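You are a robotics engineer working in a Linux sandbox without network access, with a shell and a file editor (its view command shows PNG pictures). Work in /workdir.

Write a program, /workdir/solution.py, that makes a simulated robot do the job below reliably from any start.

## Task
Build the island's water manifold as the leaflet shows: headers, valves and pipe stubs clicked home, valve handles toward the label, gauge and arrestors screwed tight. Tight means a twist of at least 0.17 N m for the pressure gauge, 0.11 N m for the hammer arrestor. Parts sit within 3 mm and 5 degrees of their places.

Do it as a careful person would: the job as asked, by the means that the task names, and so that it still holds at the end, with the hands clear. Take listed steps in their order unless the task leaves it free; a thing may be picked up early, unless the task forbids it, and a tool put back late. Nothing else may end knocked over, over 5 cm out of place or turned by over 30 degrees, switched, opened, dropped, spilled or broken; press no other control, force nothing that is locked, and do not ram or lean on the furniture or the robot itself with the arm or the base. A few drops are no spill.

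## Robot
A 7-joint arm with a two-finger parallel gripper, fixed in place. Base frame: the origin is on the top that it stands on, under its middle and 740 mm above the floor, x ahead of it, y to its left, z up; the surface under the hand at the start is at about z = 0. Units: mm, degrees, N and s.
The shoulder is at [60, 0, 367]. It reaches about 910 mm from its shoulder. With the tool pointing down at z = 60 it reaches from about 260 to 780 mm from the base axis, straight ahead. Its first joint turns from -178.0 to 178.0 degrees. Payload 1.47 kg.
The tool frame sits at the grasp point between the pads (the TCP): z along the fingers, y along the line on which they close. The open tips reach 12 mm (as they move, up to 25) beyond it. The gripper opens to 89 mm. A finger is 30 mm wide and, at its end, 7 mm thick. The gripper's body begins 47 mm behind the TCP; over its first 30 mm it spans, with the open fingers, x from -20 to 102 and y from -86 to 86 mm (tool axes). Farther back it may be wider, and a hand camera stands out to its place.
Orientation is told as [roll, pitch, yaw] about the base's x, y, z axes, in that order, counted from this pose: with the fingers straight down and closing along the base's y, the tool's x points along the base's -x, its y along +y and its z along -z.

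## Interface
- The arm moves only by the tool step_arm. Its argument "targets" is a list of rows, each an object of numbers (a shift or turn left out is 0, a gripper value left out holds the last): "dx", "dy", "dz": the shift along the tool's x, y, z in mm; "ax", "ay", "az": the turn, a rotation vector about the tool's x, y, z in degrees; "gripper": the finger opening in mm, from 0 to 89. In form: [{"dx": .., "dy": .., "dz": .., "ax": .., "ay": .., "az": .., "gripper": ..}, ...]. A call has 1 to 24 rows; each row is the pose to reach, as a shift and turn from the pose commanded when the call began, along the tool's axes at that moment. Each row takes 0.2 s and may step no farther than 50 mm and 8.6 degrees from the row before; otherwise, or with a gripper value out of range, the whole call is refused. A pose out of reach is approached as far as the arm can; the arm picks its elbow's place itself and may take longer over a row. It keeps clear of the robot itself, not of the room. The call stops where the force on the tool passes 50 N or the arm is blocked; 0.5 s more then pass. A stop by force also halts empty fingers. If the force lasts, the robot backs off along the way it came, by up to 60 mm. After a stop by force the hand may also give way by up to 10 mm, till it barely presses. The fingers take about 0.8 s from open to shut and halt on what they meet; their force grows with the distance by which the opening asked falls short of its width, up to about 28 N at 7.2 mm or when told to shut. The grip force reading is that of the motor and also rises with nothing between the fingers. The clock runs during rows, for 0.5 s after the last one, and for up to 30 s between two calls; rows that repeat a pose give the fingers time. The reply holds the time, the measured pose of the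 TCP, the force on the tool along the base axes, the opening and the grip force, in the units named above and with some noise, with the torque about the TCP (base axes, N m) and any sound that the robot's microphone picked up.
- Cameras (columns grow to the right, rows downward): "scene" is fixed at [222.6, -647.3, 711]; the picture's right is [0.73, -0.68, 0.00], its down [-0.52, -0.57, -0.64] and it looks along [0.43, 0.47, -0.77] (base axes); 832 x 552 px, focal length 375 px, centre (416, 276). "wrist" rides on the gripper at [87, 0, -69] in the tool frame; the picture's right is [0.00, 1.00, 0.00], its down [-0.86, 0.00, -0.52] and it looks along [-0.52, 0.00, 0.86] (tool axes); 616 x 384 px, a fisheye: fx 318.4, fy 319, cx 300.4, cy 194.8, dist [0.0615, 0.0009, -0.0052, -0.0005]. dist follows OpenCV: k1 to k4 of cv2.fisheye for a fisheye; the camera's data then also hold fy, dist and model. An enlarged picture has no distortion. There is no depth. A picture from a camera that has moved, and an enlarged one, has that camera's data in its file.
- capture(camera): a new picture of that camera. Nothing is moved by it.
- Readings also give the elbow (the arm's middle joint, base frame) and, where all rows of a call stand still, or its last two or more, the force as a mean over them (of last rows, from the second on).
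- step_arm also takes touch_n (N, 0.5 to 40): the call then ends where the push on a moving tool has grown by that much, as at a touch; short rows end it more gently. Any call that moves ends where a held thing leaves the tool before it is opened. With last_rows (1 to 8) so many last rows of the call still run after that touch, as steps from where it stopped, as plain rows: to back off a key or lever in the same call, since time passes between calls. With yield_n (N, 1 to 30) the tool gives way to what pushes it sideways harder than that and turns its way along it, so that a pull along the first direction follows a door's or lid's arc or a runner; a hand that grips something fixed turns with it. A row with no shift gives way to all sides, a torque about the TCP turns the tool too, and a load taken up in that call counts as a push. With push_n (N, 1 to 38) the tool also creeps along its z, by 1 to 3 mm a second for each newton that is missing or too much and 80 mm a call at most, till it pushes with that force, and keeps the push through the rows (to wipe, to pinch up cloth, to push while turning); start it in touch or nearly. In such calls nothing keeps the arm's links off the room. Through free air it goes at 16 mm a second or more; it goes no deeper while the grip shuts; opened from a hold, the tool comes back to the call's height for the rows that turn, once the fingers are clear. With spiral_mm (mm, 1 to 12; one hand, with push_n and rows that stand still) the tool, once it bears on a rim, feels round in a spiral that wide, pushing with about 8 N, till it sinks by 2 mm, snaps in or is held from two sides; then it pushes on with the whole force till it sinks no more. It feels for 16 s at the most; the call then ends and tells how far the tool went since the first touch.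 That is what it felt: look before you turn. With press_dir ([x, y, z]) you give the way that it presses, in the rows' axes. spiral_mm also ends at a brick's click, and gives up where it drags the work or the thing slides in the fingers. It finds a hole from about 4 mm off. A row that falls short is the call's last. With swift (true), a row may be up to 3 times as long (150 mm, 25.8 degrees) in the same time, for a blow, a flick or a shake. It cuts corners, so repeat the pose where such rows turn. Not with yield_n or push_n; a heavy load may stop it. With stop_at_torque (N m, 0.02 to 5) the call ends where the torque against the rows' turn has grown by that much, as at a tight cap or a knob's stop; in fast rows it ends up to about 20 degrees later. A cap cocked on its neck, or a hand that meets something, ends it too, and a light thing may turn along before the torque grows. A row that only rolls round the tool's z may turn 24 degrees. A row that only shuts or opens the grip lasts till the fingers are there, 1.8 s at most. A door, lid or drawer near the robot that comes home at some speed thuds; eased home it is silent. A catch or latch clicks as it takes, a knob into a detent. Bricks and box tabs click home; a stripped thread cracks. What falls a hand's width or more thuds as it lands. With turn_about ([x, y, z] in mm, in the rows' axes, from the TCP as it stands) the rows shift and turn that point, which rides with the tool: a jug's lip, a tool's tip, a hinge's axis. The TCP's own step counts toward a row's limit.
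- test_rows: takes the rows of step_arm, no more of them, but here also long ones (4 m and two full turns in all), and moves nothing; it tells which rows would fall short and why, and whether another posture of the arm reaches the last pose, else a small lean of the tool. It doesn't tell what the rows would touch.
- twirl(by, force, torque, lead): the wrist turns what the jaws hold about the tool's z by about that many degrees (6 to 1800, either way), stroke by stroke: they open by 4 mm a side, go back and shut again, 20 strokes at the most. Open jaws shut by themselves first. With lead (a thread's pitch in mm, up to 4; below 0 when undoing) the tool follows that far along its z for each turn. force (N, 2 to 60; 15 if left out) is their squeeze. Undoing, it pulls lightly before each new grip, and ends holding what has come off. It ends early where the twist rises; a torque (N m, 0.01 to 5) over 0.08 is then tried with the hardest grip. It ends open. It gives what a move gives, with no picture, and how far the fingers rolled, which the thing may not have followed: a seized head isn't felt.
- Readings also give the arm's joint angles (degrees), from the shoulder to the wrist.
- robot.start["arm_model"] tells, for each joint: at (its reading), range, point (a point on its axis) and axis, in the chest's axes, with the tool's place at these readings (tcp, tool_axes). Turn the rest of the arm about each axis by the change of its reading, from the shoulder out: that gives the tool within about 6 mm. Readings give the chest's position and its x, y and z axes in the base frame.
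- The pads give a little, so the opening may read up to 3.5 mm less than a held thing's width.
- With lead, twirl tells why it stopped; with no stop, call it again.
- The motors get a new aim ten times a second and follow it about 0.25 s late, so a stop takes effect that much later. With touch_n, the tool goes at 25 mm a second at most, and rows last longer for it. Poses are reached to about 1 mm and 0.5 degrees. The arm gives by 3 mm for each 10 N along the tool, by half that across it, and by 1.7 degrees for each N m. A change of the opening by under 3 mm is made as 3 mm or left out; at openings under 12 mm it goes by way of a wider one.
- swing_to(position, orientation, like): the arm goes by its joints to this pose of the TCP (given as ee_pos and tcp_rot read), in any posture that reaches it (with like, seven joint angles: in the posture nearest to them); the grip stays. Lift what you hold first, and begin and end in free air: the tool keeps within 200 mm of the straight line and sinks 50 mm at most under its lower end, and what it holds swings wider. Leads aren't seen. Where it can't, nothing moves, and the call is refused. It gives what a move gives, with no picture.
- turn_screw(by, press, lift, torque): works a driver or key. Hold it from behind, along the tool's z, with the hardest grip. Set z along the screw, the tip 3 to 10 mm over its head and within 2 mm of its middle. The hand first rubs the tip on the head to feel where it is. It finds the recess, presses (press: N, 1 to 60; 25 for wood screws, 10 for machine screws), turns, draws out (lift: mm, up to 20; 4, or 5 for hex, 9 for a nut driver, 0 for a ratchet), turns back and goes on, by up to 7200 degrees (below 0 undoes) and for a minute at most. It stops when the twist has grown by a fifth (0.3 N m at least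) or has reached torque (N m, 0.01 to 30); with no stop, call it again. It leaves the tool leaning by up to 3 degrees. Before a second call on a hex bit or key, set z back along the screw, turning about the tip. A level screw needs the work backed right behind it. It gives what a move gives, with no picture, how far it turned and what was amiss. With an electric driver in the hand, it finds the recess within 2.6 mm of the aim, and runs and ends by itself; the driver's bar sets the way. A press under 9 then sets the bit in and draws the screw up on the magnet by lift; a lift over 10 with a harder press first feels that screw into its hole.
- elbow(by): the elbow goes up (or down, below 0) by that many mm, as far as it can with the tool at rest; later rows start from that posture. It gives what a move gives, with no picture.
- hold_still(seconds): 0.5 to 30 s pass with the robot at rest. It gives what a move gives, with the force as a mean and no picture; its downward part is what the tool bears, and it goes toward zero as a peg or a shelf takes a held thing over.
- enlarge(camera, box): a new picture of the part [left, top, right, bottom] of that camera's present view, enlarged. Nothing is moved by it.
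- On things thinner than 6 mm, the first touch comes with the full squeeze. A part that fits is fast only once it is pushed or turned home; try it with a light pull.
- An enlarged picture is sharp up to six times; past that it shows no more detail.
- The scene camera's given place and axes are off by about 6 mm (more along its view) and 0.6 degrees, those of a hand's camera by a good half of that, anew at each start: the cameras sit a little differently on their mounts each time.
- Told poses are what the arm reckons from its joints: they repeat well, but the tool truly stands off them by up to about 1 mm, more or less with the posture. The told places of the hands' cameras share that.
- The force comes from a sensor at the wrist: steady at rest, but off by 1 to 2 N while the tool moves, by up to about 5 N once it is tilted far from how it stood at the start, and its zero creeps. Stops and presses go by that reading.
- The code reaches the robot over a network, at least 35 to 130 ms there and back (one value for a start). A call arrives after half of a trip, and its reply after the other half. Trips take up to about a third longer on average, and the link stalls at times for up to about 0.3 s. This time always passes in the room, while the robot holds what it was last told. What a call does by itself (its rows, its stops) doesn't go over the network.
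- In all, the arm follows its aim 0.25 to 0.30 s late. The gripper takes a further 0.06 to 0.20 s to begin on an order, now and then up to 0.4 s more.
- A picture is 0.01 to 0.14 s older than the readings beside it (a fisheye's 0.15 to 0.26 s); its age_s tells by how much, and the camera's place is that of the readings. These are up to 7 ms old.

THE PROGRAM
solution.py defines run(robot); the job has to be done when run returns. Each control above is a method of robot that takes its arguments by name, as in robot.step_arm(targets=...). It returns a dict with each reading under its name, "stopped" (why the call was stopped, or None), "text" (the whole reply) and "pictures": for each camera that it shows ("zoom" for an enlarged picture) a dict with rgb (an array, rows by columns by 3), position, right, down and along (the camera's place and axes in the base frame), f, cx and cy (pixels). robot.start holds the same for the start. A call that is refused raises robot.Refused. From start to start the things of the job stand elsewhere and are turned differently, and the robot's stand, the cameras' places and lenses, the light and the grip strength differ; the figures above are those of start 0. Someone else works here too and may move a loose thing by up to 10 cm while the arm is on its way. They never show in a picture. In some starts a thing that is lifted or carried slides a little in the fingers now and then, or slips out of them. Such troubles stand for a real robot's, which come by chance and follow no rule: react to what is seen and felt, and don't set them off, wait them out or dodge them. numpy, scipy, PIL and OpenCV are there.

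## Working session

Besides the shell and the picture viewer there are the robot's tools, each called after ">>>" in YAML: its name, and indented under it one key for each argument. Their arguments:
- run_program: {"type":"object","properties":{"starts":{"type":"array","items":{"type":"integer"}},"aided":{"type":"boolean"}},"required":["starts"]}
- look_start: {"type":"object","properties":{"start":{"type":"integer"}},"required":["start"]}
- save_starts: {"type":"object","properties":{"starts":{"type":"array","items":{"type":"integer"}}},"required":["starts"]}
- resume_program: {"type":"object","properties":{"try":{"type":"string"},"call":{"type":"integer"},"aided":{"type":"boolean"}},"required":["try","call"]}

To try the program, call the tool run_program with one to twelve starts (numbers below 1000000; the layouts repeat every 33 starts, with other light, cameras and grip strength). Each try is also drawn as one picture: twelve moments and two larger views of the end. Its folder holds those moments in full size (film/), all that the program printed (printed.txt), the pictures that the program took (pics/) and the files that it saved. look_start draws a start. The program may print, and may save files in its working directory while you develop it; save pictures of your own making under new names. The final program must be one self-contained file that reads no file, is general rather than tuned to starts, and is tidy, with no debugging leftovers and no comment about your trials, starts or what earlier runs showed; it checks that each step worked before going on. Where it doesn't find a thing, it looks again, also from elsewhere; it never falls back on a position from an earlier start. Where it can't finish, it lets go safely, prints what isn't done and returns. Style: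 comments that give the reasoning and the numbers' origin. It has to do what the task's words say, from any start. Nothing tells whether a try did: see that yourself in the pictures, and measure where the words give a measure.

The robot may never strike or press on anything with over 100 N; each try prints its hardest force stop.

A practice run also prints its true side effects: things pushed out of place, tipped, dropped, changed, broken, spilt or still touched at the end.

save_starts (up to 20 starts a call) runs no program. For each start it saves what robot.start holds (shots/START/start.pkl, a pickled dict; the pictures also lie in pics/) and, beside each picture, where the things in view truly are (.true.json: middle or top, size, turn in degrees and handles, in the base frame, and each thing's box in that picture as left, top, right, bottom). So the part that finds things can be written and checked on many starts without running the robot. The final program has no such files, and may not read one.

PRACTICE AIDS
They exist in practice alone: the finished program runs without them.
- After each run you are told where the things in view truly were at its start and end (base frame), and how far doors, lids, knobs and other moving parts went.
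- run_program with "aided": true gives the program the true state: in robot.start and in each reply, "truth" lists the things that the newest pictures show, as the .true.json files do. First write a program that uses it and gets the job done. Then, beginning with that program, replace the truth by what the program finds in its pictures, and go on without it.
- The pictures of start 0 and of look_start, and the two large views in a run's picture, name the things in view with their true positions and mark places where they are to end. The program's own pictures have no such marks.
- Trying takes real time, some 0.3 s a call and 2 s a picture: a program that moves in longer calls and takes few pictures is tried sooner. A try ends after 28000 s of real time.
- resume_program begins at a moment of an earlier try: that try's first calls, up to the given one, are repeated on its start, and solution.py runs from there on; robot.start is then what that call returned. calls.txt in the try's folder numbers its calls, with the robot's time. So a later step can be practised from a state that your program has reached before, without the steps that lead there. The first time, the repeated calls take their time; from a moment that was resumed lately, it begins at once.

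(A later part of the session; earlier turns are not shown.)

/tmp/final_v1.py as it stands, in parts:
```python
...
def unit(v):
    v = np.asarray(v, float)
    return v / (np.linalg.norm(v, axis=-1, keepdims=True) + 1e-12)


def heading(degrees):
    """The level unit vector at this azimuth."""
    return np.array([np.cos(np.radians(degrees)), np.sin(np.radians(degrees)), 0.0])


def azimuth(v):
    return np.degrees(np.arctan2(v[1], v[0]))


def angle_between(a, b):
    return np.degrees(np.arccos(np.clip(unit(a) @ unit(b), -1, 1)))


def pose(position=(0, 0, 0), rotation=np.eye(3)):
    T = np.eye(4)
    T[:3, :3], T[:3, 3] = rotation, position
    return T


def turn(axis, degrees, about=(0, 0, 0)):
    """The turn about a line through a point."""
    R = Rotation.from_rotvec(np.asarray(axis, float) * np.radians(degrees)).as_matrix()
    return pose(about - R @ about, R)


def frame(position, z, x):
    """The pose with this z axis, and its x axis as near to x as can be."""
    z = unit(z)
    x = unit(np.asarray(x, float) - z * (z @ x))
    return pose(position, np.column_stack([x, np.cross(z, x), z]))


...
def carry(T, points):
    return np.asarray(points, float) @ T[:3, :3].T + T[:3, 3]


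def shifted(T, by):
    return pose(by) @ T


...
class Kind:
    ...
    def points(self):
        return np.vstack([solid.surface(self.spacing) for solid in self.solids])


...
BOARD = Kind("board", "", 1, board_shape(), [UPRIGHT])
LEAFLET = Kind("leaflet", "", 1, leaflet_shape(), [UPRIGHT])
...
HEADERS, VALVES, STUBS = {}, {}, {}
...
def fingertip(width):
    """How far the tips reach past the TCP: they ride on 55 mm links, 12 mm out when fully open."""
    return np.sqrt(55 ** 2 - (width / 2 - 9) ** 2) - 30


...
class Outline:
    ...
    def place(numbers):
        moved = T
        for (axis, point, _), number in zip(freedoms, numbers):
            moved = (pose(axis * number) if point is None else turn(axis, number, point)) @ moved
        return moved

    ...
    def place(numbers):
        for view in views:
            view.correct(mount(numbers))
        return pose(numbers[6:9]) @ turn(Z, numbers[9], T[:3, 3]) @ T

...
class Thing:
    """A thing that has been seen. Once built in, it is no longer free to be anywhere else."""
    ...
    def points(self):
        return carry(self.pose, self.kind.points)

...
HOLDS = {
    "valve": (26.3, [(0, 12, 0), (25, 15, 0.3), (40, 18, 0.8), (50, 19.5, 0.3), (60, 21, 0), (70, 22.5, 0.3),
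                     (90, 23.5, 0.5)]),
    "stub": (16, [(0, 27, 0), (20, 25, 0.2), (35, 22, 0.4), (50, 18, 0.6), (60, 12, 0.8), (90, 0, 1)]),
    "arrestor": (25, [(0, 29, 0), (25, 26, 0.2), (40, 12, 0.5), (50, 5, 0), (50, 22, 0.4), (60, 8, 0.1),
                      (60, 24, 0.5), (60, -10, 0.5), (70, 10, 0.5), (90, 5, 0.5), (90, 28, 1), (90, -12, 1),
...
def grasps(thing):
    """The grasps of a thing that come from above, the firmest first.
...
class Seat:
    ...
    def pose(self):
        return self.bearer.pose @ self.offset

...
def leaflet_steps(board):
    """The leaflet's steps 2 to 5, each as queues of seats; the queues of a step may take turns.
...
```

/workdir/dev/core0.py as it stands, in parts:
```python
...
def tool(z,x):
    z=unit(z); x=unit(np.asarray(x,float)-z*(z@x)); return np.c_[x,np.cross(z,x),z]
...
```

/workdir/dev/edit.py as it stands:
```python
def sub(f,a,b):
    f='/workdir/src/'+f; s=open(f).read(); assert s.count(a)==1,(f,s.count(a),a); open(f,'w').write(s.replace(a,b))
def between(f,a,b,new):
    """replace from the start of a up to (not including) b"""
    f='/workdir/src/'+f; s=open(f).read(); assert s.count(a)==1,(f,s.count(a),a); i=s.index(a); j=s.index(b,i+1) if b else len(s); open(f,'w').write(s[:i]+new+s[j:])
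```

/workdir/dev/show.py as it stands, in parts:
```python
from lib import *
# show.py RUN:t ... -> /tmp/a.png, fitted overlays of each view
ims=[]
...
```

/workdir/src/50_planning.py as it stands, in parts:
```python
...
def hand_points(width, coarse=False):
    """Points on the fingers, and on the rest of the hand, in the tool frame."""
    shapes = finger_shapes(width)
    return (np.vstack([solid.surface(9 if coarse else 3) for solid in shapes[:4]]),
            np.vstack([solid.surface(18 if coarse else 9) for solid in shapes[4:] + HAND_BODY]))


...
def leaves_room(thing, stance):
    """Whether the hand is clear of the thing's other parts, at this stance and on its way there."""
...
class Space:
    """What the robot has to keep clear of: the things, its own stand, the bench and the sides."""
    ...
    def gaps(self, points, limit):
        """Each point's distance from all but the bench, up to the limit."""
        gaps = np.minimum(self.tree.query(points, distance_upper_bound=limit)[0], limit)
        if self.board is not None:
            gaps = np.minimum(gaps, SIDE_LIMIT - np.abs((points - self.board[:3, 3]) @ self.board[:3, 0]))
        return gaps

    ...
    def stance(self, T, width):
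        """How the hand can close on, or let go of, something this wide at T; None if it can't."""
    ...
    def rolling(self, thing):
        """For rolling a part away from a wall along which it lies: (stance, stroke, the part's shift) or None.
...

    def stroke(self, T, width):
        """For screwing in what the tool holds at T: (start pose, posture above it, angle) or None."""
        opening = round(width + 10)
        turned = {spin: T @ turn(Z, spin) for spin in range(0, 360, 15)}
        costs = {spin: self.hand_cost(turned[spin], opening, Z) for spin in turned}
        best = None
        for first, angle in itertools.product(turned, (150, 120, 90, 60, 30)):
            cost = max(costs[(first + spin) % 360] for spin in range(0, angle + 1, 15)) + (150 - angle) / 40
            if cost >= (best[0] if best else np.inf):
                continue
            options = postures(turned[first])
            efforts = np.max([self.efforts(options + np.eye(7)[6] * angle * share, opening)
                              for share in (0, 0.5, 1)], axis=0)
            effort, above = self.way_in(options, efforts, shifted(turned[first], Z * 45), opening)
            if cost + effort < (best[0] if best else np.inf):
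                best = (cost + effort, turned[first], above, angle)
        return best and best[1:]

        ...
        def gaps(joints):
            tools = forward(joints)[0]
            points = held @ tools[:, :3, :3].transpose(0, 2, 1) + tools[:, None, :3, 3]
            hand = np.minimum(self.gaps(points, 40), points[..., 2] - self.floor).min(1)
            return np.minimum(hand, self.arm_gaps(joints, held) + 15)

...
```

>>> run_program:
  starts: [42911,135312,303615,511516,732617,891019]

```text
start 42911: the program ran to its end; ended at 2068 s after 1346 calls; force stops 0; side effects: none; picture: runs/049_start42911/film.png
truly, at the start (base frame, mm): cold header middle [319.0, 58.0, 31.0], turned 4.0 degrees; hot header middle [383.0, 134.0, 31.0], turned 4.0 degrees; hammer arrestor middle [478.0, 244.0, 13.0], turned -48.0 degrees; hammer arrestor middle [306.0, 8.0, 12.0], turned 75.0 degrees; pressure gauge middle [372.0, 283.0, 26.0], turned -1.0 degrees; blue valve middle [218.0, -586.0, 13.0], turned 103.0 degrees; blue valve middle [87.0, -442.0, 13.0], turned -55.0 degrees; blue valve middle [96.0, -646.0, 13.0], turned 53.0 degrees; red valve middle [363.0, -687.0, 13.0], turned -13.0 degrees; red valve middle [412.0, -346.0, 13.0], turned -118.0 degrees; blue pipe stub middle [315.0, -560.0, 48.0], turned -89.0 degrees; blue pipe stub middle [415.0, -557.0, 48.0], turned -89.0 degrees; blue pipe stub middle [515.0, -555.0, 48.0], turned -89.0 degrees; red pipe stub middle [365.0, -559.0, 48.0], turned -89.0 degrees; red pipe stub middle [465.0, -556.0, 48.0], turned -89.0 degrees; manifold leaflet middle [574.0, -220.0, 133.0], turned -90.0 degrees
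truly, at the end (base frame, mm): cold header middle [215.0, -204.0, 52.0], turned -90.0 degrees; hot header middle [315.0, -240.0, 52.0], turned -90.0 degrees; hammer arrestor middle [215.0, -157.0, 109.0], turned -128.0 degrees; hammer arrestor middle [315.0, -157.0, 109.0], turned 123.0 degrees; pressure gauge middle [215.0, -87.0, 86.0], turned -18.0 degrees; blue valve middle [207.0, -215.0, 93.0], turned -89.0 degrees; blue valve middle [207.0, -335.0, 93.0], turned -89.0 degrees; blue valve middle [207.0, -275.0, 93.0], turned -90.0 degrees; red valve middle [307.0, -335.0, 93.0], turned -91.0 degrees; red valve middle [307.0, -275.0, 93.0], turned -89.0 degrees; blue pipe stub middle [215.0, -215.0, 143.0], turned 61.0 degrees; blue pipe stub middle [215.0, -275.0, 143.0], turned 117.0 degrees; blue pipe stub middle [215.0, -335.0, 143.0], turned 94.0 degrees; red pipe stub middle [315.0, -336.0, 143.0], turned -115.0 degrees; red pipe stub middle [315.0, -275.0, 143.0], turned 33.0 degrees; manifold leaflet middle [574.0, -220.0, 133.0], turned -90.0 degrees
The manifold is built.

start 135312: the program ran to its end; ended at 2546 s after 1593 calls; force stops 0; side effects: none; picture: runs/049_start135312/film.png
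truly, at the start (base frame, mm): cold header middle [294.0, 7.0, 31.0], turned -2.0 degrees; hot header middle [330.0, 89.0, 31.0], turned -8.0 degrees; hammer arrestor middle [253.0, -23.0, 12.0], turned -92.0 degrees; hammer arrestor middle [274.0, 265.0, 13.0], turned 131.0 degrees; pressure gauge middle [445.0, -132.0, 26.0], turned 97.0 degrees; blue valve middle [198.0, -511.0, 13.0], turned 178.0 degrees; blue valve middle [485.0, -578.0, 13.0], turned -124.0 degrees; blue valve middle [50.0, -645.0, 13.0], turned -77.0 degrees; red valve middle [59.0, -565.0, 13.0], turned -177.0 degrees; red valve middle [401.0, -401.0, 13.0], turned -84.0 degrees; blue pipe stub middle [256.0, -677.0, 48.0], turned -94.0 degrees; blue pipe stub middle [355.0, -685.0, 48.0], turned -94.0 degrees; blue pipe stub middle [455.0, -692.0, 48.0], turned -94.0 degrees; red pipe stub middle [306.0, -681.0, 48.0], turned -94.0 degrees; red pipe stub middle [405.0, -688.0, 48.0], turned -94.0 degrees
truly, at the end (base frame, mm): cold header middle [215.0, -254.0, 52.0], turned -90.0 degrees; hot header middle [315.0, -290.0, 52.0], turned -90.0 degrees; hammer arrestor middle [315.0, -207.0, 109.0], turned 66.0 degrees; hammer arrestor middle [215.0, -207.0, 109.0], turned -52.0 degrees; pressure gauge middle [215.0, -137.0, 86.0], turned -159.0 degrees; blue valve middle [207.0, -265.0, 93.0], turned -90.0 degrees; blue valve middle [207.0, -385.0, 93.0], turned -89.0 degrees; blue valve middle [207.0, -325.0, 93.0], turned -91.0 degrees; red valve middle [307.0, -325.0, 93.0], turned -90.0 degrees; red valve middle [307.0, -385.0, 93.0], turned -91.0 degrees; blue pipe stub middle [256.0, -364.0, 26.0], turned -4.0 degrees; blue pipe stub middle [215.0, -325.0, 143.0], turned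 43.0 degrees; blue pipe stub middle [214.0, -264.0, 143.0], turned 145.0 degrees; red pipe stub middle [315.0, -324.0, 143.0], turned 126.0 degrees; red pipe stub middle [315.0, -384.0, 143.0], turned 54.0 degrees; manifold leaflet middle [571.0, -308.0, 133.0], turned -90.0 degrees
Not done: one blue stub (the hand can't get at the blue stub).

start 303615: the program ran to its end; ended at 2060 s after 1313 calls; force stops 1, the hardest at 50 N; side effects: none; picture: runs/049_start303615/film.png
truly, at the start (base frame, mm): cold header middle [286.0, 54.0, 31.0], turned -2.0 degrees; hot header middle [380.0, 176.0, 31.0], turned -16.0 degrees; hammer arrestor middle [516.0, 112.0, 13.0], turned -84.0 degrees; hammer arrestor middle [366.0, 341.0, 13.0], turned -103.0 degrees; pressure gauge middle [179.0, 345.0, 26.0], turned 85.0 degrees; blue valve middle [152.0, -419.0, 13.0], turned 116.0 degrees; blue valve middle [330.0, -423.0, 13.0], turned 119.0 degrees; blue valve middle [482.0, -439.0, 13.0], turned 37.0 degrees; red valve middle [316.0, -700.0, 13.0], turned -105.0 degrees; red valve middle [200.0, -677.0, 13.0], turned 66.0 degrees; blue pipe stub middle [309.0, -575.0, 48.0], turned -90.0 degrees; blue pipe stub middle [409.0, -575.0, 48.0], turned -90.0 degrees; blue pipe stub middle [509.0, -576.0, 48.0], turned -90.0 degrees; red pipe stub middle [359.0, -575.0, 48.0], turned -90.0 degrees; red pipe stub middle [459.0, -576.0, 48.0], turned -90.0 degrees; manifold leaflet middle [570.0, -172.0, 133.0], turned -93.0 degrees
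truly, at the end (base frame, mm): cold header middle [215.0, -154.0, 52.0], turned -90.0 degrees; hot header middle [315.0, -190.0, 52.0], turned -90.0 degrees; hammer arrestor middle [215.0, -107.0, 109.0], turned -15.0 degrees; hammer arrestor middle [315.0, -107.0, 109.0], turned -54.0 degrees; pressure gauge middle [215.0, -37.0, 86.0], turned 7.0 degrees; blue valve middle [207.0, -165.0, 93.0], turned -91.0 degrees; blue valve middle [207.0, -225.0, 93.0], turned -90.0 degrees; blue valve middle [207.0, -285.0, 93.0], turned -91.0 degrees; red valve middle [307.0, -285.0, 93.0], turned -91.0 degrees; red valve middle [307.0, -225.0, 93.0], turned -91.0 degrees; blue pipe stub middle [215.0, -284.0, 144.0], turned 100.0 degrees; blue pipe stub middle [215.0, -224.0, 143.0], turned 68.0 degrees; blue pipe stub middle [215.0, -165.0, 143.0], turned 89.0 degrees; red pipe stub middle [315.0, -224.0, 143.0], turned 160.0 degrees; red pipe stub middle [315.0, -285.0, 143.0], turned 45.0 degrees; manifold leaflet middle [570.0, -172.0, 133.0], turned -93.0 degrees
The manifold is built.

start 511516: the program ran to its end; ended at 1864 s after 1180 calls; force stops 0; side effects: none; picture: runs/049_start511516/film.png
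truly, at the start (base frame, mm): cold header middle [232.0, 283.0, 31.0], turned 13.0 degrees; hot header middle [277.0, 402.0, 31.0], turned 2.0 degrees; hammer arrestor middle [464.0, 430.0, 12.0], turned 96.0 degrees; hammer arrestor middle [480.0, 364.0, 13.0], turned -67.0 degrees; pressure gauge middle [151.0, 487.0, 26.0], turned 12.0 degrees; blue valve middle [301.0, -161.0, 13.0], turned -83.0 degrees; blue valve middle [569.0, -238.0, 13.0], turned -64.0 degrees; blue valve middle [300.0, -497.0, 13.0], turned -38.0 degrees; red valve middle [148.0, -179.0, 13.0], turned -175.0 degrees; red valve middle [408.0, -476.0, 13.0], turned 115.0 degrees; blue pipe stub middle [231.0, -382.0, 48.0], turned -86.0 degrees; blue pipe stub middle [330.0, -375.0, 48.0], turned -86.0 degrees; blue pipe stub middle [430.0, -368.0, 48.0], turned -86.0 degrees; red pipe stub middle [281.0, -379.0, 48.0], turned -86.0 degrees; red pipe stub middle [380.0, -371.0, 48.0], turned -86.0 degrees; manifold leaflet middle [567.0, 38.0, 133.0], turned -94.0 degrees
truly, at the end (base frame, mm): cold header middle [215.0, 46.0, 52.0], turned -90.0 degrees; hot header middle [315.0, 10.0, 52.0], turned -90.0 degrees; hammer arrestor middle [315.0, 93.0, 109.0], turned 26.0 degrees; hammer arrestor middle [215.0, 93.0, 109.0], turned 28.0 degrees; pressure gauge middle [215.0, 163.0, 86.0], turned 50.0 degrees; blue valve middle [207.0, 35.0, 93.0], turned -90.0 degrees; blue valve middle [207.0, -85.0, 93.0], turned -91.0 degrees; blue valve middle [207.0, -25.0, 93.0], turned -89.0 degrees; red valve middle [307.0, -85.0, 93.0], turned -91.0 degrees; red valve middle [307.0, -25.0, 93.0], turned -90.0 degrees; blue pipe stub middle [215.0, -85.0, 143.0], turned -1.0 degrees;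 blue pipe stub middle [215.0, -25.0, 143.0], turned 2.0 degrees; blue pipe stub middle [215.0, 35.0, 143.0], turned -137.0 degrees; red pipe stub middle [316.0, -25.0, 143.0], turned -97.0 degrees; red pipe stub middle [315.0, -85.0, 143.0], turned 41.0 degrees; manifold leaflet middle [567.0, 38.0, 133.0], turned -94.0 degrees
The manifold is built.

start 732617: the program ran to its end; ended at 2153 s after 1339 calls; force stops 2, the hardest at 50 N; side effects: none; picture: runs/049_start732617/film.png
truly, at the start (base frame, mm): cold header middle [287.0, 52.0, 31.0], turned 4.0 degrees; hot header middle [216.0, 347.0, 20.0], turned -168.0 degrees; hammer arrestor middle [191.0, 269.0, 49.0], turned -106.0 degrees; hammer arrestor middle [296.0, 191.0, 13.0], turned -52.0 degrees; pressure gauge middle [469.0, 161.0, 26.0], turned -116.0 degrees; blue valve middle [267.0, -391.0, 13.0], turned 107.0 degrees; blue valve middle [69.0, -585.0, 13.0], turned 61.0 degrees; blue valve middle [509.0, -570.0, 13.0], turned 20.0 degrees; red valve middle [542.0, -466.0, 13.0], turned -81.0 degrees; red valve middle [116.0, -350.0, 13.0], turned -93.0 degrees; blue pipe stub middle [214.0, -566.0, 48.0], turned -104.0 degrees; blue pipe stub middle [311.0, -589.0, 48.0], turned -104.0 degrees; blue pipe stub middle [408.0, -613.0, 48.0], turned -104.0 degrees; red pipe stub middle [262.0, -577.0, 48.0], turned -104.0 degrees; red pipe stub middle [359.0, -601.0, 48.0], turned -104.0 degrees; manifold leaflet middle [570.0, -189.0, 133.0], turned -86.0 degrees
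truly, at the end (base frame, mm): cold header middle [215.0, -154.0, 52.0], turned -90.0 degrees; hot header middle [315.0, -190.0, 52.0], turned -90.0 degrees; hammer arrestor middle [215.0, -107.0, 109.0], turned 170.0 degrees; hammer arrestor middle [315.0, -107.0, 109.0], turned 49.0 degrees; pressure gauge middle [215.0, -37.0, 86.0], turned 110.0 degrees; blue valve middle [207.0, -285.0, 93.0], turned -89.0 degrees; blue valve middle [207.0, -225.0, 93.0], turned -90.0 degrees; blue valve middle [207.0, -165.0, 93.0], turned -90.0 degrees; red valve middle [307.0, -285.0, 93.0], turned -89.0 degrees; red valve middle [307.0, -225.0, 93.0], turned -91.0 degrees; blue pipe stub middle [215.0, -285.0, 143.0], turned 156.0 degrees; blue pipe stub middle [215.0, -225.0, 143.0], turned 85.0 degrees; blue pipe stub middle [215.0, -165.0, 143.0], turned 100.0 degrees; red pipe stub middle [315.0, -225.0, 143.0], turned 81.0 degrees; red pipe stub middle [315.0, -285.0, 143.0], turned -5.0 degrees; manifold leaflet middle [570.0, -189.0, 133.0], turned -86.0 degrees
truly, parts that move: battery charger battery release key turns from 0 (shut) to 12 (open) degrees: -0 at the start, -0 to -0 on the way, -0 at the end
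The manifold is built.

start 891019: the program ran to its end; ended at 2080 s after 1321 calls; force stops 1, the hardest at 50 N; side effects: none; picture: runs/049_start891019/film.png
truly, at the start (base frame, mm): cold header middle [266.0, 120.0, 31.0], turned 1.0 degrees; hot header middle [239.0, 204.0, 31.0], turned 1.0 degrees; hammer arrestor middle [403.0, 179.0, 12.0], turned 56.0 degrees; hammer arrestor middle [369.0, 320.0, 12.0], turned 93.0 degrees; pressure gauge middle [166.0, 293.0, 26.0], turned -40.0 degrees; blue valve middle [151.0, -468.0, 13.0], turned 79.0 degrees; blue valve middle [277.0, -640.0, 13.0], turned -16.0 degrees; blue valve middle [-16.0, -449.0, 13.0], turned 10.0 degrees; red valve middle [285.0, -365.0, 13.0], turned -132.0 degrees; red valve middle [372.0, -456.0, 13.0], turned 83.0 degrees; blue pipe stub middle [216.0, -567.0, 48.0], turned -88.0 degrees; blue pipe stub middle [316.0, -563.0, 48.0], turned -88.0 degrees; blue pipe stub middle [416.0, -560.0, 48.0], turned -88.0 degrees; red pipe stub middle [266.0, -565.0, 48.0], turned -88.0 degrees; red pipe stub middle [366.0, -562.0, 48.0], turned -88.0 degrees; pipe holder middle [316.0, -563.0, 15.0], turned -88.0 degrees
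truly, at the end (base frame, mm): cold header middle [215.0, -154.0, 52.0], turned -90.0 degrees; hot header middle [315.0, -190.0, 52.0], turned -90.0 degrees; hammer arrestor middle [215.0, -107.0, 109.0], turned -165.0 degrees; hammer arrestor middle [315.0, -107.0, 109.0], turned 149.0 degrees; pressure gauge middle [215.0, -37.0, 86.0], turned -102.0 degrees; blue valve middle [207.0, -165.0, 93.0], turned -90.0 degrees; blue valve middle [207.0, -285.0, 93.0], turned -90.0 degrees; blue valve middle [207.0, -225.0, 93.0], turned -90.0 degrees; red valve middle [307.0, -225.0, 93.0], turned -91.0 degrees; red valve middle [307.0, -285.0, 93.0], turned -90.0 degrees; blue pipe stub middle [215.0, -285.0, 143.0], turned -74.0 degrees; blue pipe stub middle [215.0, -225.0, 143.0], turned 74.0 degrees; blue pipe stub middle [215.0, -165.0, 143.0], turned 112.0 degrees; red pipe stub middle [315.0, -285.0, 143.0], turned 35.0 degrees; red pipe stub middle [314.0, -224.0, 143.0], turned 172.0 degrees; manifold leaflet middle [508.0, -161.0, 133.0], turned -95.0 degrees
The manifold is built.
```

```bash
cd /workdir; ls runs/049_start135312 | head; sed -n 1000,1003p runs/049_start135312/calls.txt | cut -c1-260; grep -n -i "left the tool\|thud\|snap" runs/049_start135312/calls.txt | cut -c1-200 | tail -20
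```

```text
calls.txt
film
film.png
pics
printed.txt
solution.py
1000 1527.1 s hold_still
1001 1527.2 s capture
1002 1528.9 s step_arm
1003 1530.1 s swing_to
```

```bash
cd /workdir/runs/049_start135312 && ls pics | grep png | wc -l; ls pics | grep png | sort -n | tail -130 | sed 's/.png//; s/_zoom/z/; s/_wrist/w/; s/_scene/s/' | tr '\n' ' '; echo; cat pics/$(ls pics | grep zoom.json | sort -n | tail -1) | cut -c1-500; ls film
```

```text
175
446z 460z 462z 463z 490z 559w 563z 579z 581z 582z 609z 680w 687z 703z 705z 706z 759z 762w 770z 784z 786z 787z 815z 818w 824z 840z 842z 843z 872z 876w 887z 902z 904z 905z 965z 969z 974w 982z 995w 998w 1005z 1018z 1022z 1026z 1030w 1033w 1040z 1054z 1065w 1075z 1088z 1090z 1091z 1132z 1142w 1148z 1163z 1165z 1166z 1215z 1219w 1224z 1239z 1241z 1242z 1265z 1270z 1274w 1279z 1295z 1308z 1321z 1325z 1330z 1335z 1339z 1343z 1346w 1351w 1356z 1371z 1373z 1374z 1394z 1397z 1407w 1411w 1415w 1419w 1422w 1426w 1429w 1433w 1436w 1440w 1443w 1447w 1450w 1454w 1457w 1460w 1462w 1464w 1466w 1470w 1478z 1492z 1494z 1495z 1518z 1523z 1544z 1548w 1553z 1566z 1568z 1569z 1590z 1595z 1598z 1609z 1615z 1624z 1627z 1637z 1642z 1650z 1655z 1658z 1663w 
{"position": [312.5, -446.6, 287.2], "right": [1.0, -0.0039, 0.0037], "down": [-0.0026, -0.9503, -0.3114], "along": [0.0047, 0.3114, -0.9503], "f": 1122.8, "cx": 320.8, "cy": 316.6, "age_s": 0.183}
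00_0s.png
01_72s.png
02_150s.png
03_238s.png
04_366s.png
05_558s.png
06_856s.png
07_1061s.png
08_1306s.png
09_1607s.png
10_2091s.png
11_2546s.png
```

```bash
cd /workdir/runs/049_start135312 && python3 - <<'E'
import cv2,numpy as np,glob
ids=[1346,1351,1356,1371,1373,1374,1394,1397,1407,1411,1415,1419]
T=[]
for i in ids:
    f=glob.glob(f'pics/{i}_*.png')[0]; im=cv2.imread(f); h,w=im.shape[:2]; s=min(400/w,300/h)
    im=cv2.resize(im,None,fx=s,fy=s,interpolation=cv2.INTER_AREA); t=np.zeros((300,400,3),np.uint8); t[:im.shape[0],:im.shape[1]]=im
    cv2.putText(t,str(i),(4,18),0,.6,(0,255,255),2); T.append(t)
cv2.imwrite('/tmp/a.png',np.vstack([np.hstack(T[k:k+4]) for k in (0,4,8)]))
E
awk '$1>=1320 && $1<=1345 {printf "%s:%s:%s ", $1,$2,$4}' calls.txt
```

```text
1320:2056.0:step_arm 1321:2058.0:swing_to 1322:2059.2:swing_to 1323:2060.8:step_arm 1324:2061.9:hold_still 1325:2062.0:enlarge 1326:2063.6:swing_to 1327:2064.7:hold_still 1328:2064.8:enlarge 1329:2070.2:swing_to 1330:2071.9:swing_to 1331:2073.6:swing_to 1332:2075.3:swing_to 1333:2077.0:swing_to 1334:2078.8:swing_to 1335:2080.5:swing_to 1336:2082.2:swing_to 1337:2083.3:hold_still 1338:2083.4:capture 1339:2084.9:step_arm 1340:2086.1:swing_to 1341:2087.2:hold_still 1342:2087.3:capture 1343:2091.0:swing_to 1344:2092.3:hold_still 1345:2092.4:capture 
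```

View /tmp/a.png

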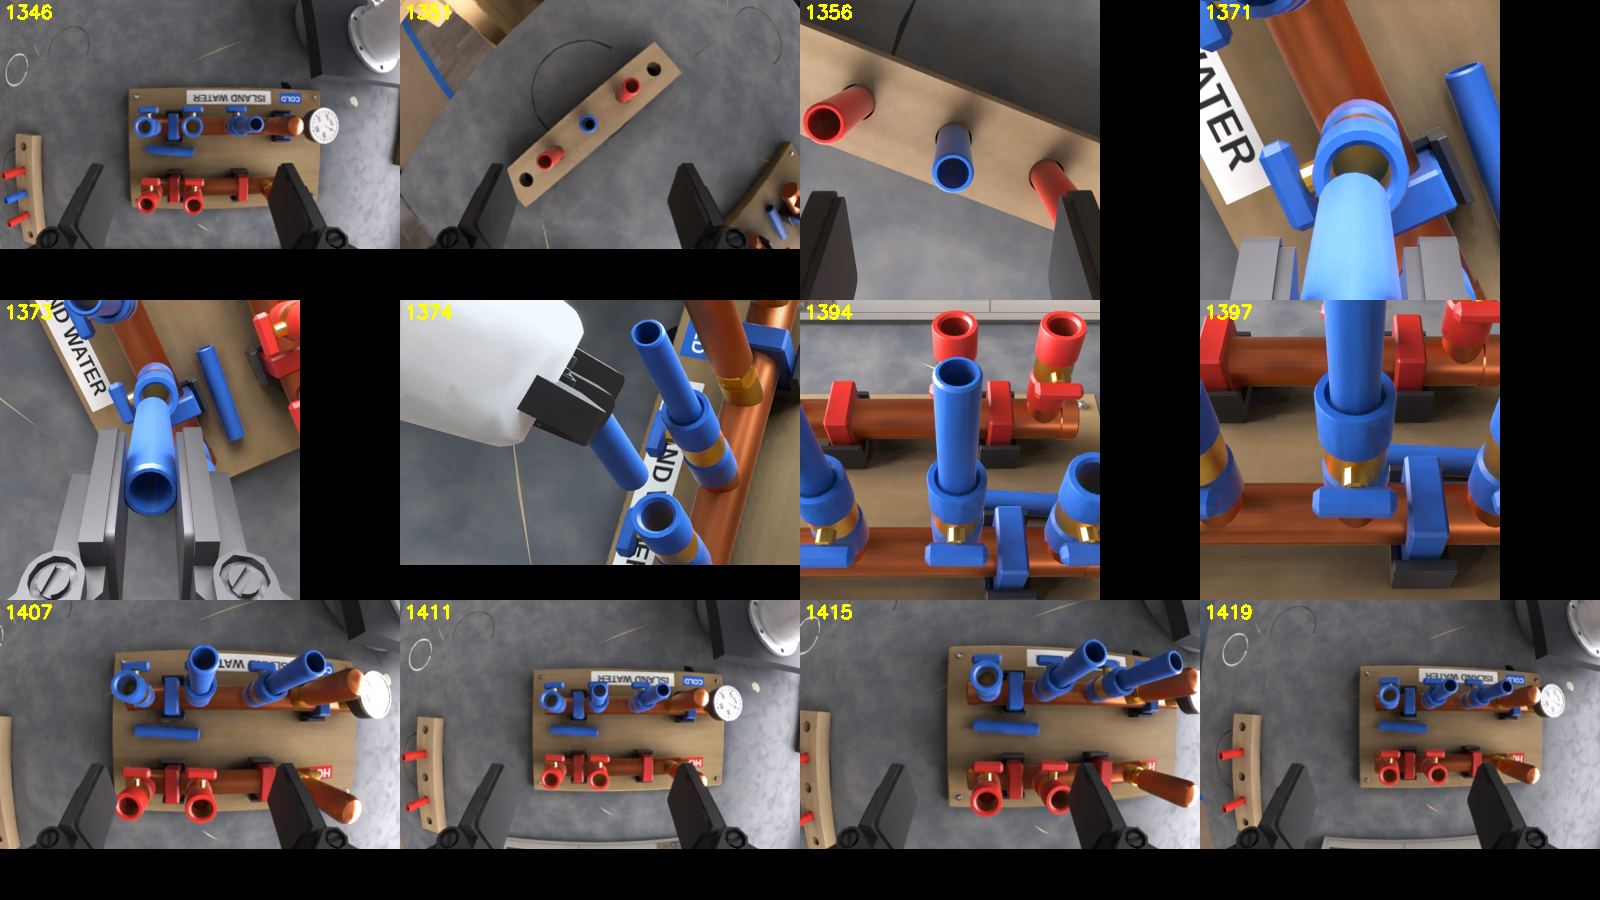

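```bash
cd /workdir/runs/049_start135312 && python3 - <<'E'
import cv2,numpy as np,glob
ids=[1279,1295,1308,1321,1325,1330,1335,1339]
T=[]
for i in ids:
    f=glob.glob(f'pics/{i}_*.png')[0]; im=cv2.imread(f); h,w=im.shape[:2]; s=min(400/w,380/h)
    im=cv2.resize(im,None,fx=s,fy=s,interpolation=cv2.INTER_AREA); t=np.zeros((380,400,3),np.uint8); t[:im.shape[0],:im.shape[1]]=im
    cv2.putText(t,str(i),(4,18),0,.6,(0,255,255),2); T.append(t)
cv2.imwrite('/tmp/a.png',np.vstack([np.hstack(T[k:k+4]) for k in (0,4)]))
E
ls pics | grep png | sort -n | awk -F_ '$1>=1270 && $1<=1346' | tr '\n' ' '; echo; awk '$1>=1205 && $1<=1282 {printf "%s:%s:%s ", $1,$2,substr($4,1,4)}' calls.txt
```

```text
1270_zoom.png 1274_wrist.png 1279_zoom.png 1295_zoom.png 1308_zoom.png 1321_zoom.png 1325_zoom.png 1330_zoom.png 1335_zoom.png 1339_zoom.png 1343_zoom.png 1346_wrist.png 
1205:1851.7:swin 1206:1852.8:hold 1207:1852.9:capt 1208:1867.8:step 1209:1869.2:swin 1210:1870.6:swin 1211:1871.7:hold 1212:1871.8:enla 1213:1873.2:step 1214:1875.5:step 1215:1878.9:step 1216:1880.2:step 1217:1882.3:step 1218:1883.5:step 1219:1885.7:swin 1220:1887.2:swin 1221:1888.8:swin 1222:1890.2:swin 1223:1891.6:step 1224:1892.9:swin 1225:1894.6:step 1226:1895.7:hold 1227:1895.8:enla 1228:1897.7:step 1229:1899.2:swin 1230:1900.8:swin 1231:1902.0:step 1232:1904.5:step 1233:1905.6:hold 1234:1910.5:step 1235:1912.7:step 1236:1914.1:step 1237:1915.2:swin 1238:1916.9:step 1239:1918.0:hold 1240:1918.1:enla 1241:1920.0:step 1242:1921.5:swin 1243:1923.0:swin 1244:1924.2:step 1245:1926.7:step 1246:1927.8:hold 1247:1932.5:step 1248:1934.8:step 1249:1936.1:step 1250:1937.8:swin 1251:1939.5:step 1252:1940.6:hold 1253:1940.7:enla 1254:1942.4:swin 1255:1943.8:swin 1256:1944.9:hold 1257:1945.0:enla 1258:1946.8:swin 1259:1948.3:swin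 1260:1949.5:swin 1261:1950.6:hold 1262:1950.7:enla 1263:1953.2:swin 1264:1955.5:swin 1265:1956.9:swin 1266:1958.0:hold 1267:1958.2:enla 1268:1959.8:swin 1269:1961.2:swin 1270:1962.3:hold 1271:1962.4:enla 1272:1964.2:swin 1273:1965.8:swin 1274:1966.9:hold 1275:1967.0:enla 1276:1969.0:swin 1277:1970.1:hold 1278:1970.2:capt 1279:1983.6:swin 1280:1985.1:swin 1281:1986.2:hold 1282:1986.3:capt 
```

View /tmp/a.png

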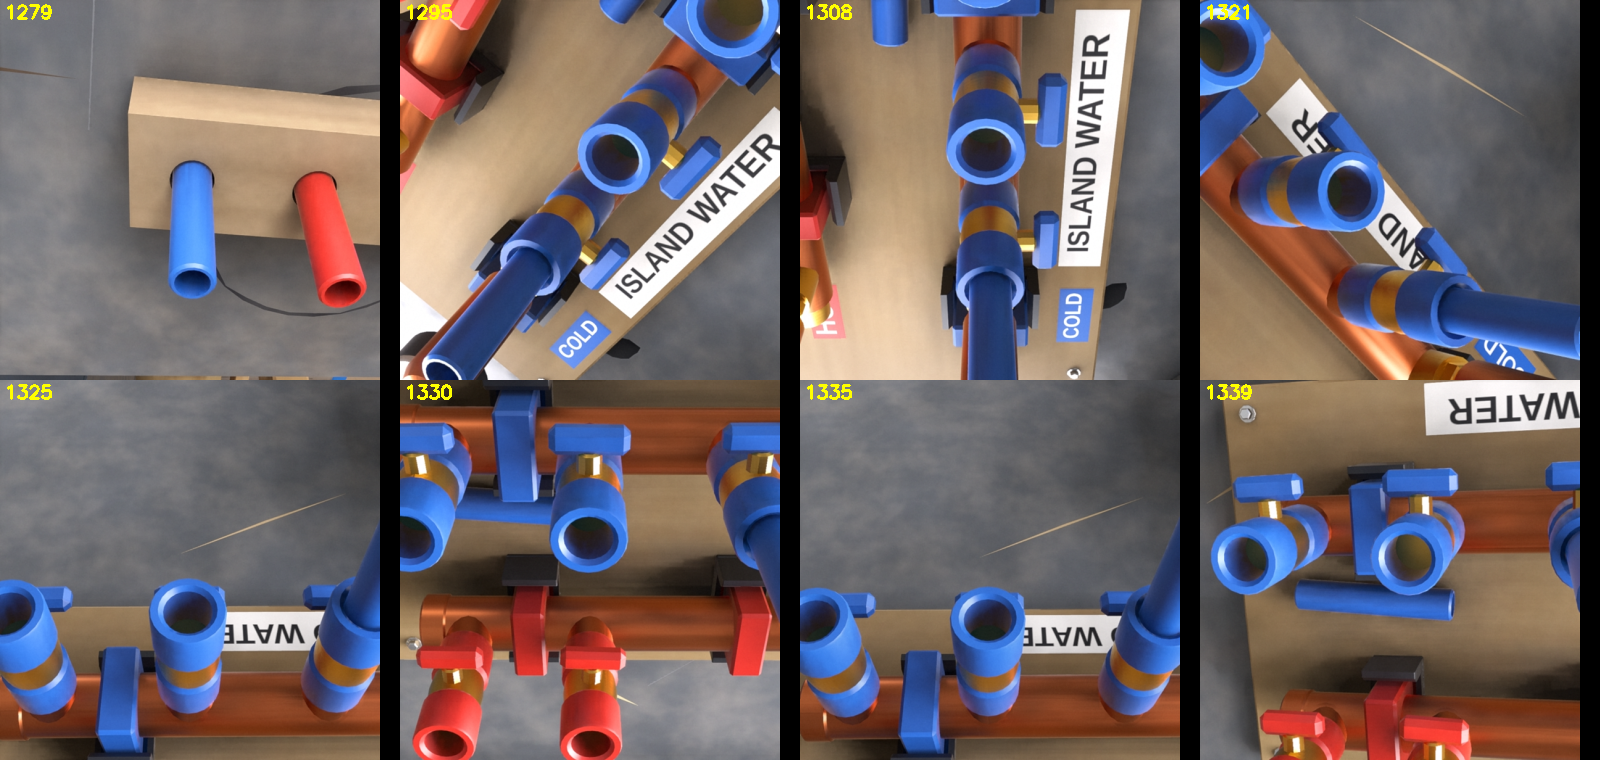

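```bash
cd /workdir
cat > /tmp/e.py <<'E'
from edit import *
sub('50_planning.py','''    def stroke(self, T, width):
''','''    def reachable(self, thing):
        """Whether the hand has room for any grasp of a thing."""
        stances = (self.stance(thing.pose @ grasp.pose, grasp.width) for grasp in grasps(thing))
        return any(stance and leaves_room(thing, stance) for stance in stances)

    def dragging(self, thing):
        """For sliding a part lengthwise out of a gap, as that between the headers: the same as for rolling.

        The shut fingertips need less room than a grasp, as they only have to come down to its top.
        """
        if thing.kind.name not in HOLDS or abs(thing.pose[2, 2]) > 0.2:
            return None
        axis, radius = unit(thing.pose[:3, 2] * (1, 1, 0)), HOLDS[thing.kind.name][0] / 2
        end = thing.kind.corners[:, 2].max() - 12  # the tips are 14 mm thick
        for length, sign in itertools.product(range(15, 121, 15), (1, -1)):
            way = sign * axis
            free = all(self.gaps(thing.points + way * far, 7)[thing.points[:, 2] > thing.place[2]].min() > 1.5
                       for far in range(15, length + 1, 15))
            if not free or not self.reachable(Thing(thing.kind, shifted(thing.pose, way * length))):
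                continue
            best = (np.inf, None)
            for ahead, tilt, roll, aside in itertools.product((end, -end), (0, 20, 40, 55), range(0, 360, 90), (0, -8, 8)):
                lean = turn(np.cross(Z, way), tilt) @ frame((0, 0, 0), -Z, heading(azimuth(way) + roll))
                T = shifted(lean @ pose(-Z * fingertip(0)), thing.place + way * ahead + np.cross(Z, way) * aside)
                T = shifted(T, Z * (thing.place[2] + radius - carry(T, hand_points(0)[0])[:, 2].min()))
                if aside and roll % 180 == 0:
                    continue
                stances = []
                for far in range(0, length + 1, 15):
                    stances.append(self.stance(shifted(T, way * far), -6))
                    if not stances[-1]:
                        break
                else:
                    cost = max(stance.cost for stance in stances) + tilt / 30 + abs(aside) / 8
                    if cost < best[0]:
                        best = (cost, (stances[0], way * length, way * length))
            if best[1]:
                return best[1]
        return None

    def stroke(self, T, width):
''')
E
dev/py /tmp/e.py && cat > dev/channel.py <<'E'
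import glob,sys,time
exec(''.join(l for f in sorted(glob.glob('/workdir/src/*.py')) for l in open(f) if '#DBG' not in l))
def world(by,nvalves,nstubs):
    board=Thing(BOARD,pose((255,by,18))@turn(Z,-90),True); things=[board,Thing(LEAFLET,pose((480,by-40,0))@turn(Z,-90))]
    steps=leaflet_steps(board); seats=[s for qs in steps for q in qs for s in q]
    for s in seats:
        if s.kind.name=='valve': nvalves-=1
        if s.kind.name=='stub': nstubs-=1
        if (s.kind.name=='valve' and nvalves<0) or (s.kind.name=='stub' and nstubs<0): continue
        s.part=Thing(s.kind,s.pose,True); things.append(s.part)
    return board,things
if __name__=='__main__':
  by=float(sys.argv[1])
  for kind,nv,ns in [(STUBS['blue'],5,0),(STUBS['blue'],5,1),(STUBS['blue'],5,2),(STUBS['red'],5,3),(STUBS['red'],5,4),(VALVES['blue'],2,0),(VALVES['red'],4,0)]:
    board,things=world(by,nv,ns); out=[]; t=time.time()
    for x in (0,35,70,104,135):
        cell=''
        for y in (1,18) if kind.name=='stub' else (5,):
            rest=kind.rests[1] if kind.name=='stub' else kind.rests[0]
            th=Thing(kind,board.pose@pose((x,y,0))@turn(Z,90)@rest); sp=Space(things)
            if sp.reachable(th): cell+=' G'
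            else:
                d=sp.dragging(th); cell+=f' d{(d[1]@board.pose[:3,0]):.0f}/{angle_between(d[0].tool[:3,2],-Z):.0f}' if d else ' -'
        out.append(f'x{x}:{cell}')
    print(kind,nv,ns,'|',' | '.join(out),f'({time.time()-t:.0f}s)',flush=True)
E
export OMP_NUM_THREADS=1 OPENBLAS_NUM_THREADS=1; timeout 560 python3 dev/channel.py -260 > /tmp/c1.txt 2>&1 & timeout 560 python3 dev/channel.py -60 > /tmp/c2.txt 2>&1; wait; cat /tmp/c1.txt; echo; cat /tmp/c2.txt
```

```text
blue stub 5 0 | x0: - - | x35: d120/0 d120/0 | x70: d90/0 d90/0 | x104: d60/40 d60/0 | x135: d30/20 d30/20 (56s)
blue stub 5 1 | x0: - - | x35: d120/0 d120/0 | x70: d90/0 d90/0 | x104: d60/40 d60/0 | x135: d30/20 d30/20 (56s)
blue stub 5 2 | x0: - - | x35: - - | x70: d90/40 - | x104: d60/40 d60/0 | x135: d30/20 d30/20 (56s)
red stub 5 3 | x0: - - | x35: - - | x70: d90/40 - | x104: d60/40 d60/20 | x135: d30/20 d30/20 (57s)
red stub 5 4 | x0: - - | x35: - - | x70: d90/40 - | x104: d60/40 d60/20 | x135: d30/20 d30/20 (57s)
blue valve 2 0 | x0: d15/0 | x35: G | x70: G | x104: G | x135: G (2s)
red valve 4 0 | x0: - | x35: - | x70: d-60/0 | x104: G | x135: G (9s)

blue stub 5 0 | x0: - - | x35: d120/0 d120/0 | x70: d90/0 d90/0 | x104: d60/40 d60/55 | x135: d30/20 d30/20 (57s)
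blue stub 5 1 | x0: - - | x35: d120/0 d120/0 | x70: d90/0 d90/0 | x104: d60/40 d60/55 | x135: d30/20 d30/20 (57s)
blue stub 5 2 | x0: - - | x35: - - | x70: d90/55 d90/55 | x104: d60/40 d60/55 | x135: d30/20 d30/20 (57s)
red stub 5 3 | x0: - - | x35: - - | x70: d90/55 d90/55 | x104: d60/40 d60/55 | x135: d30/20 d30/20 (56s)
red stub 5 4 | x0: - - | x35: - - | x70: d90/55 d90/55 | x104: d60/40 d60/55 | x135: d30/20 d30/20 (58s)
blue valve 2 0 | x0: d15/20 | x35: G | x70: G | x104: G | x135: G (2s)
red valve 4 0 | x0: - | x35: - | x70: d-60/0 | x104: G | x135: G (9s)
```

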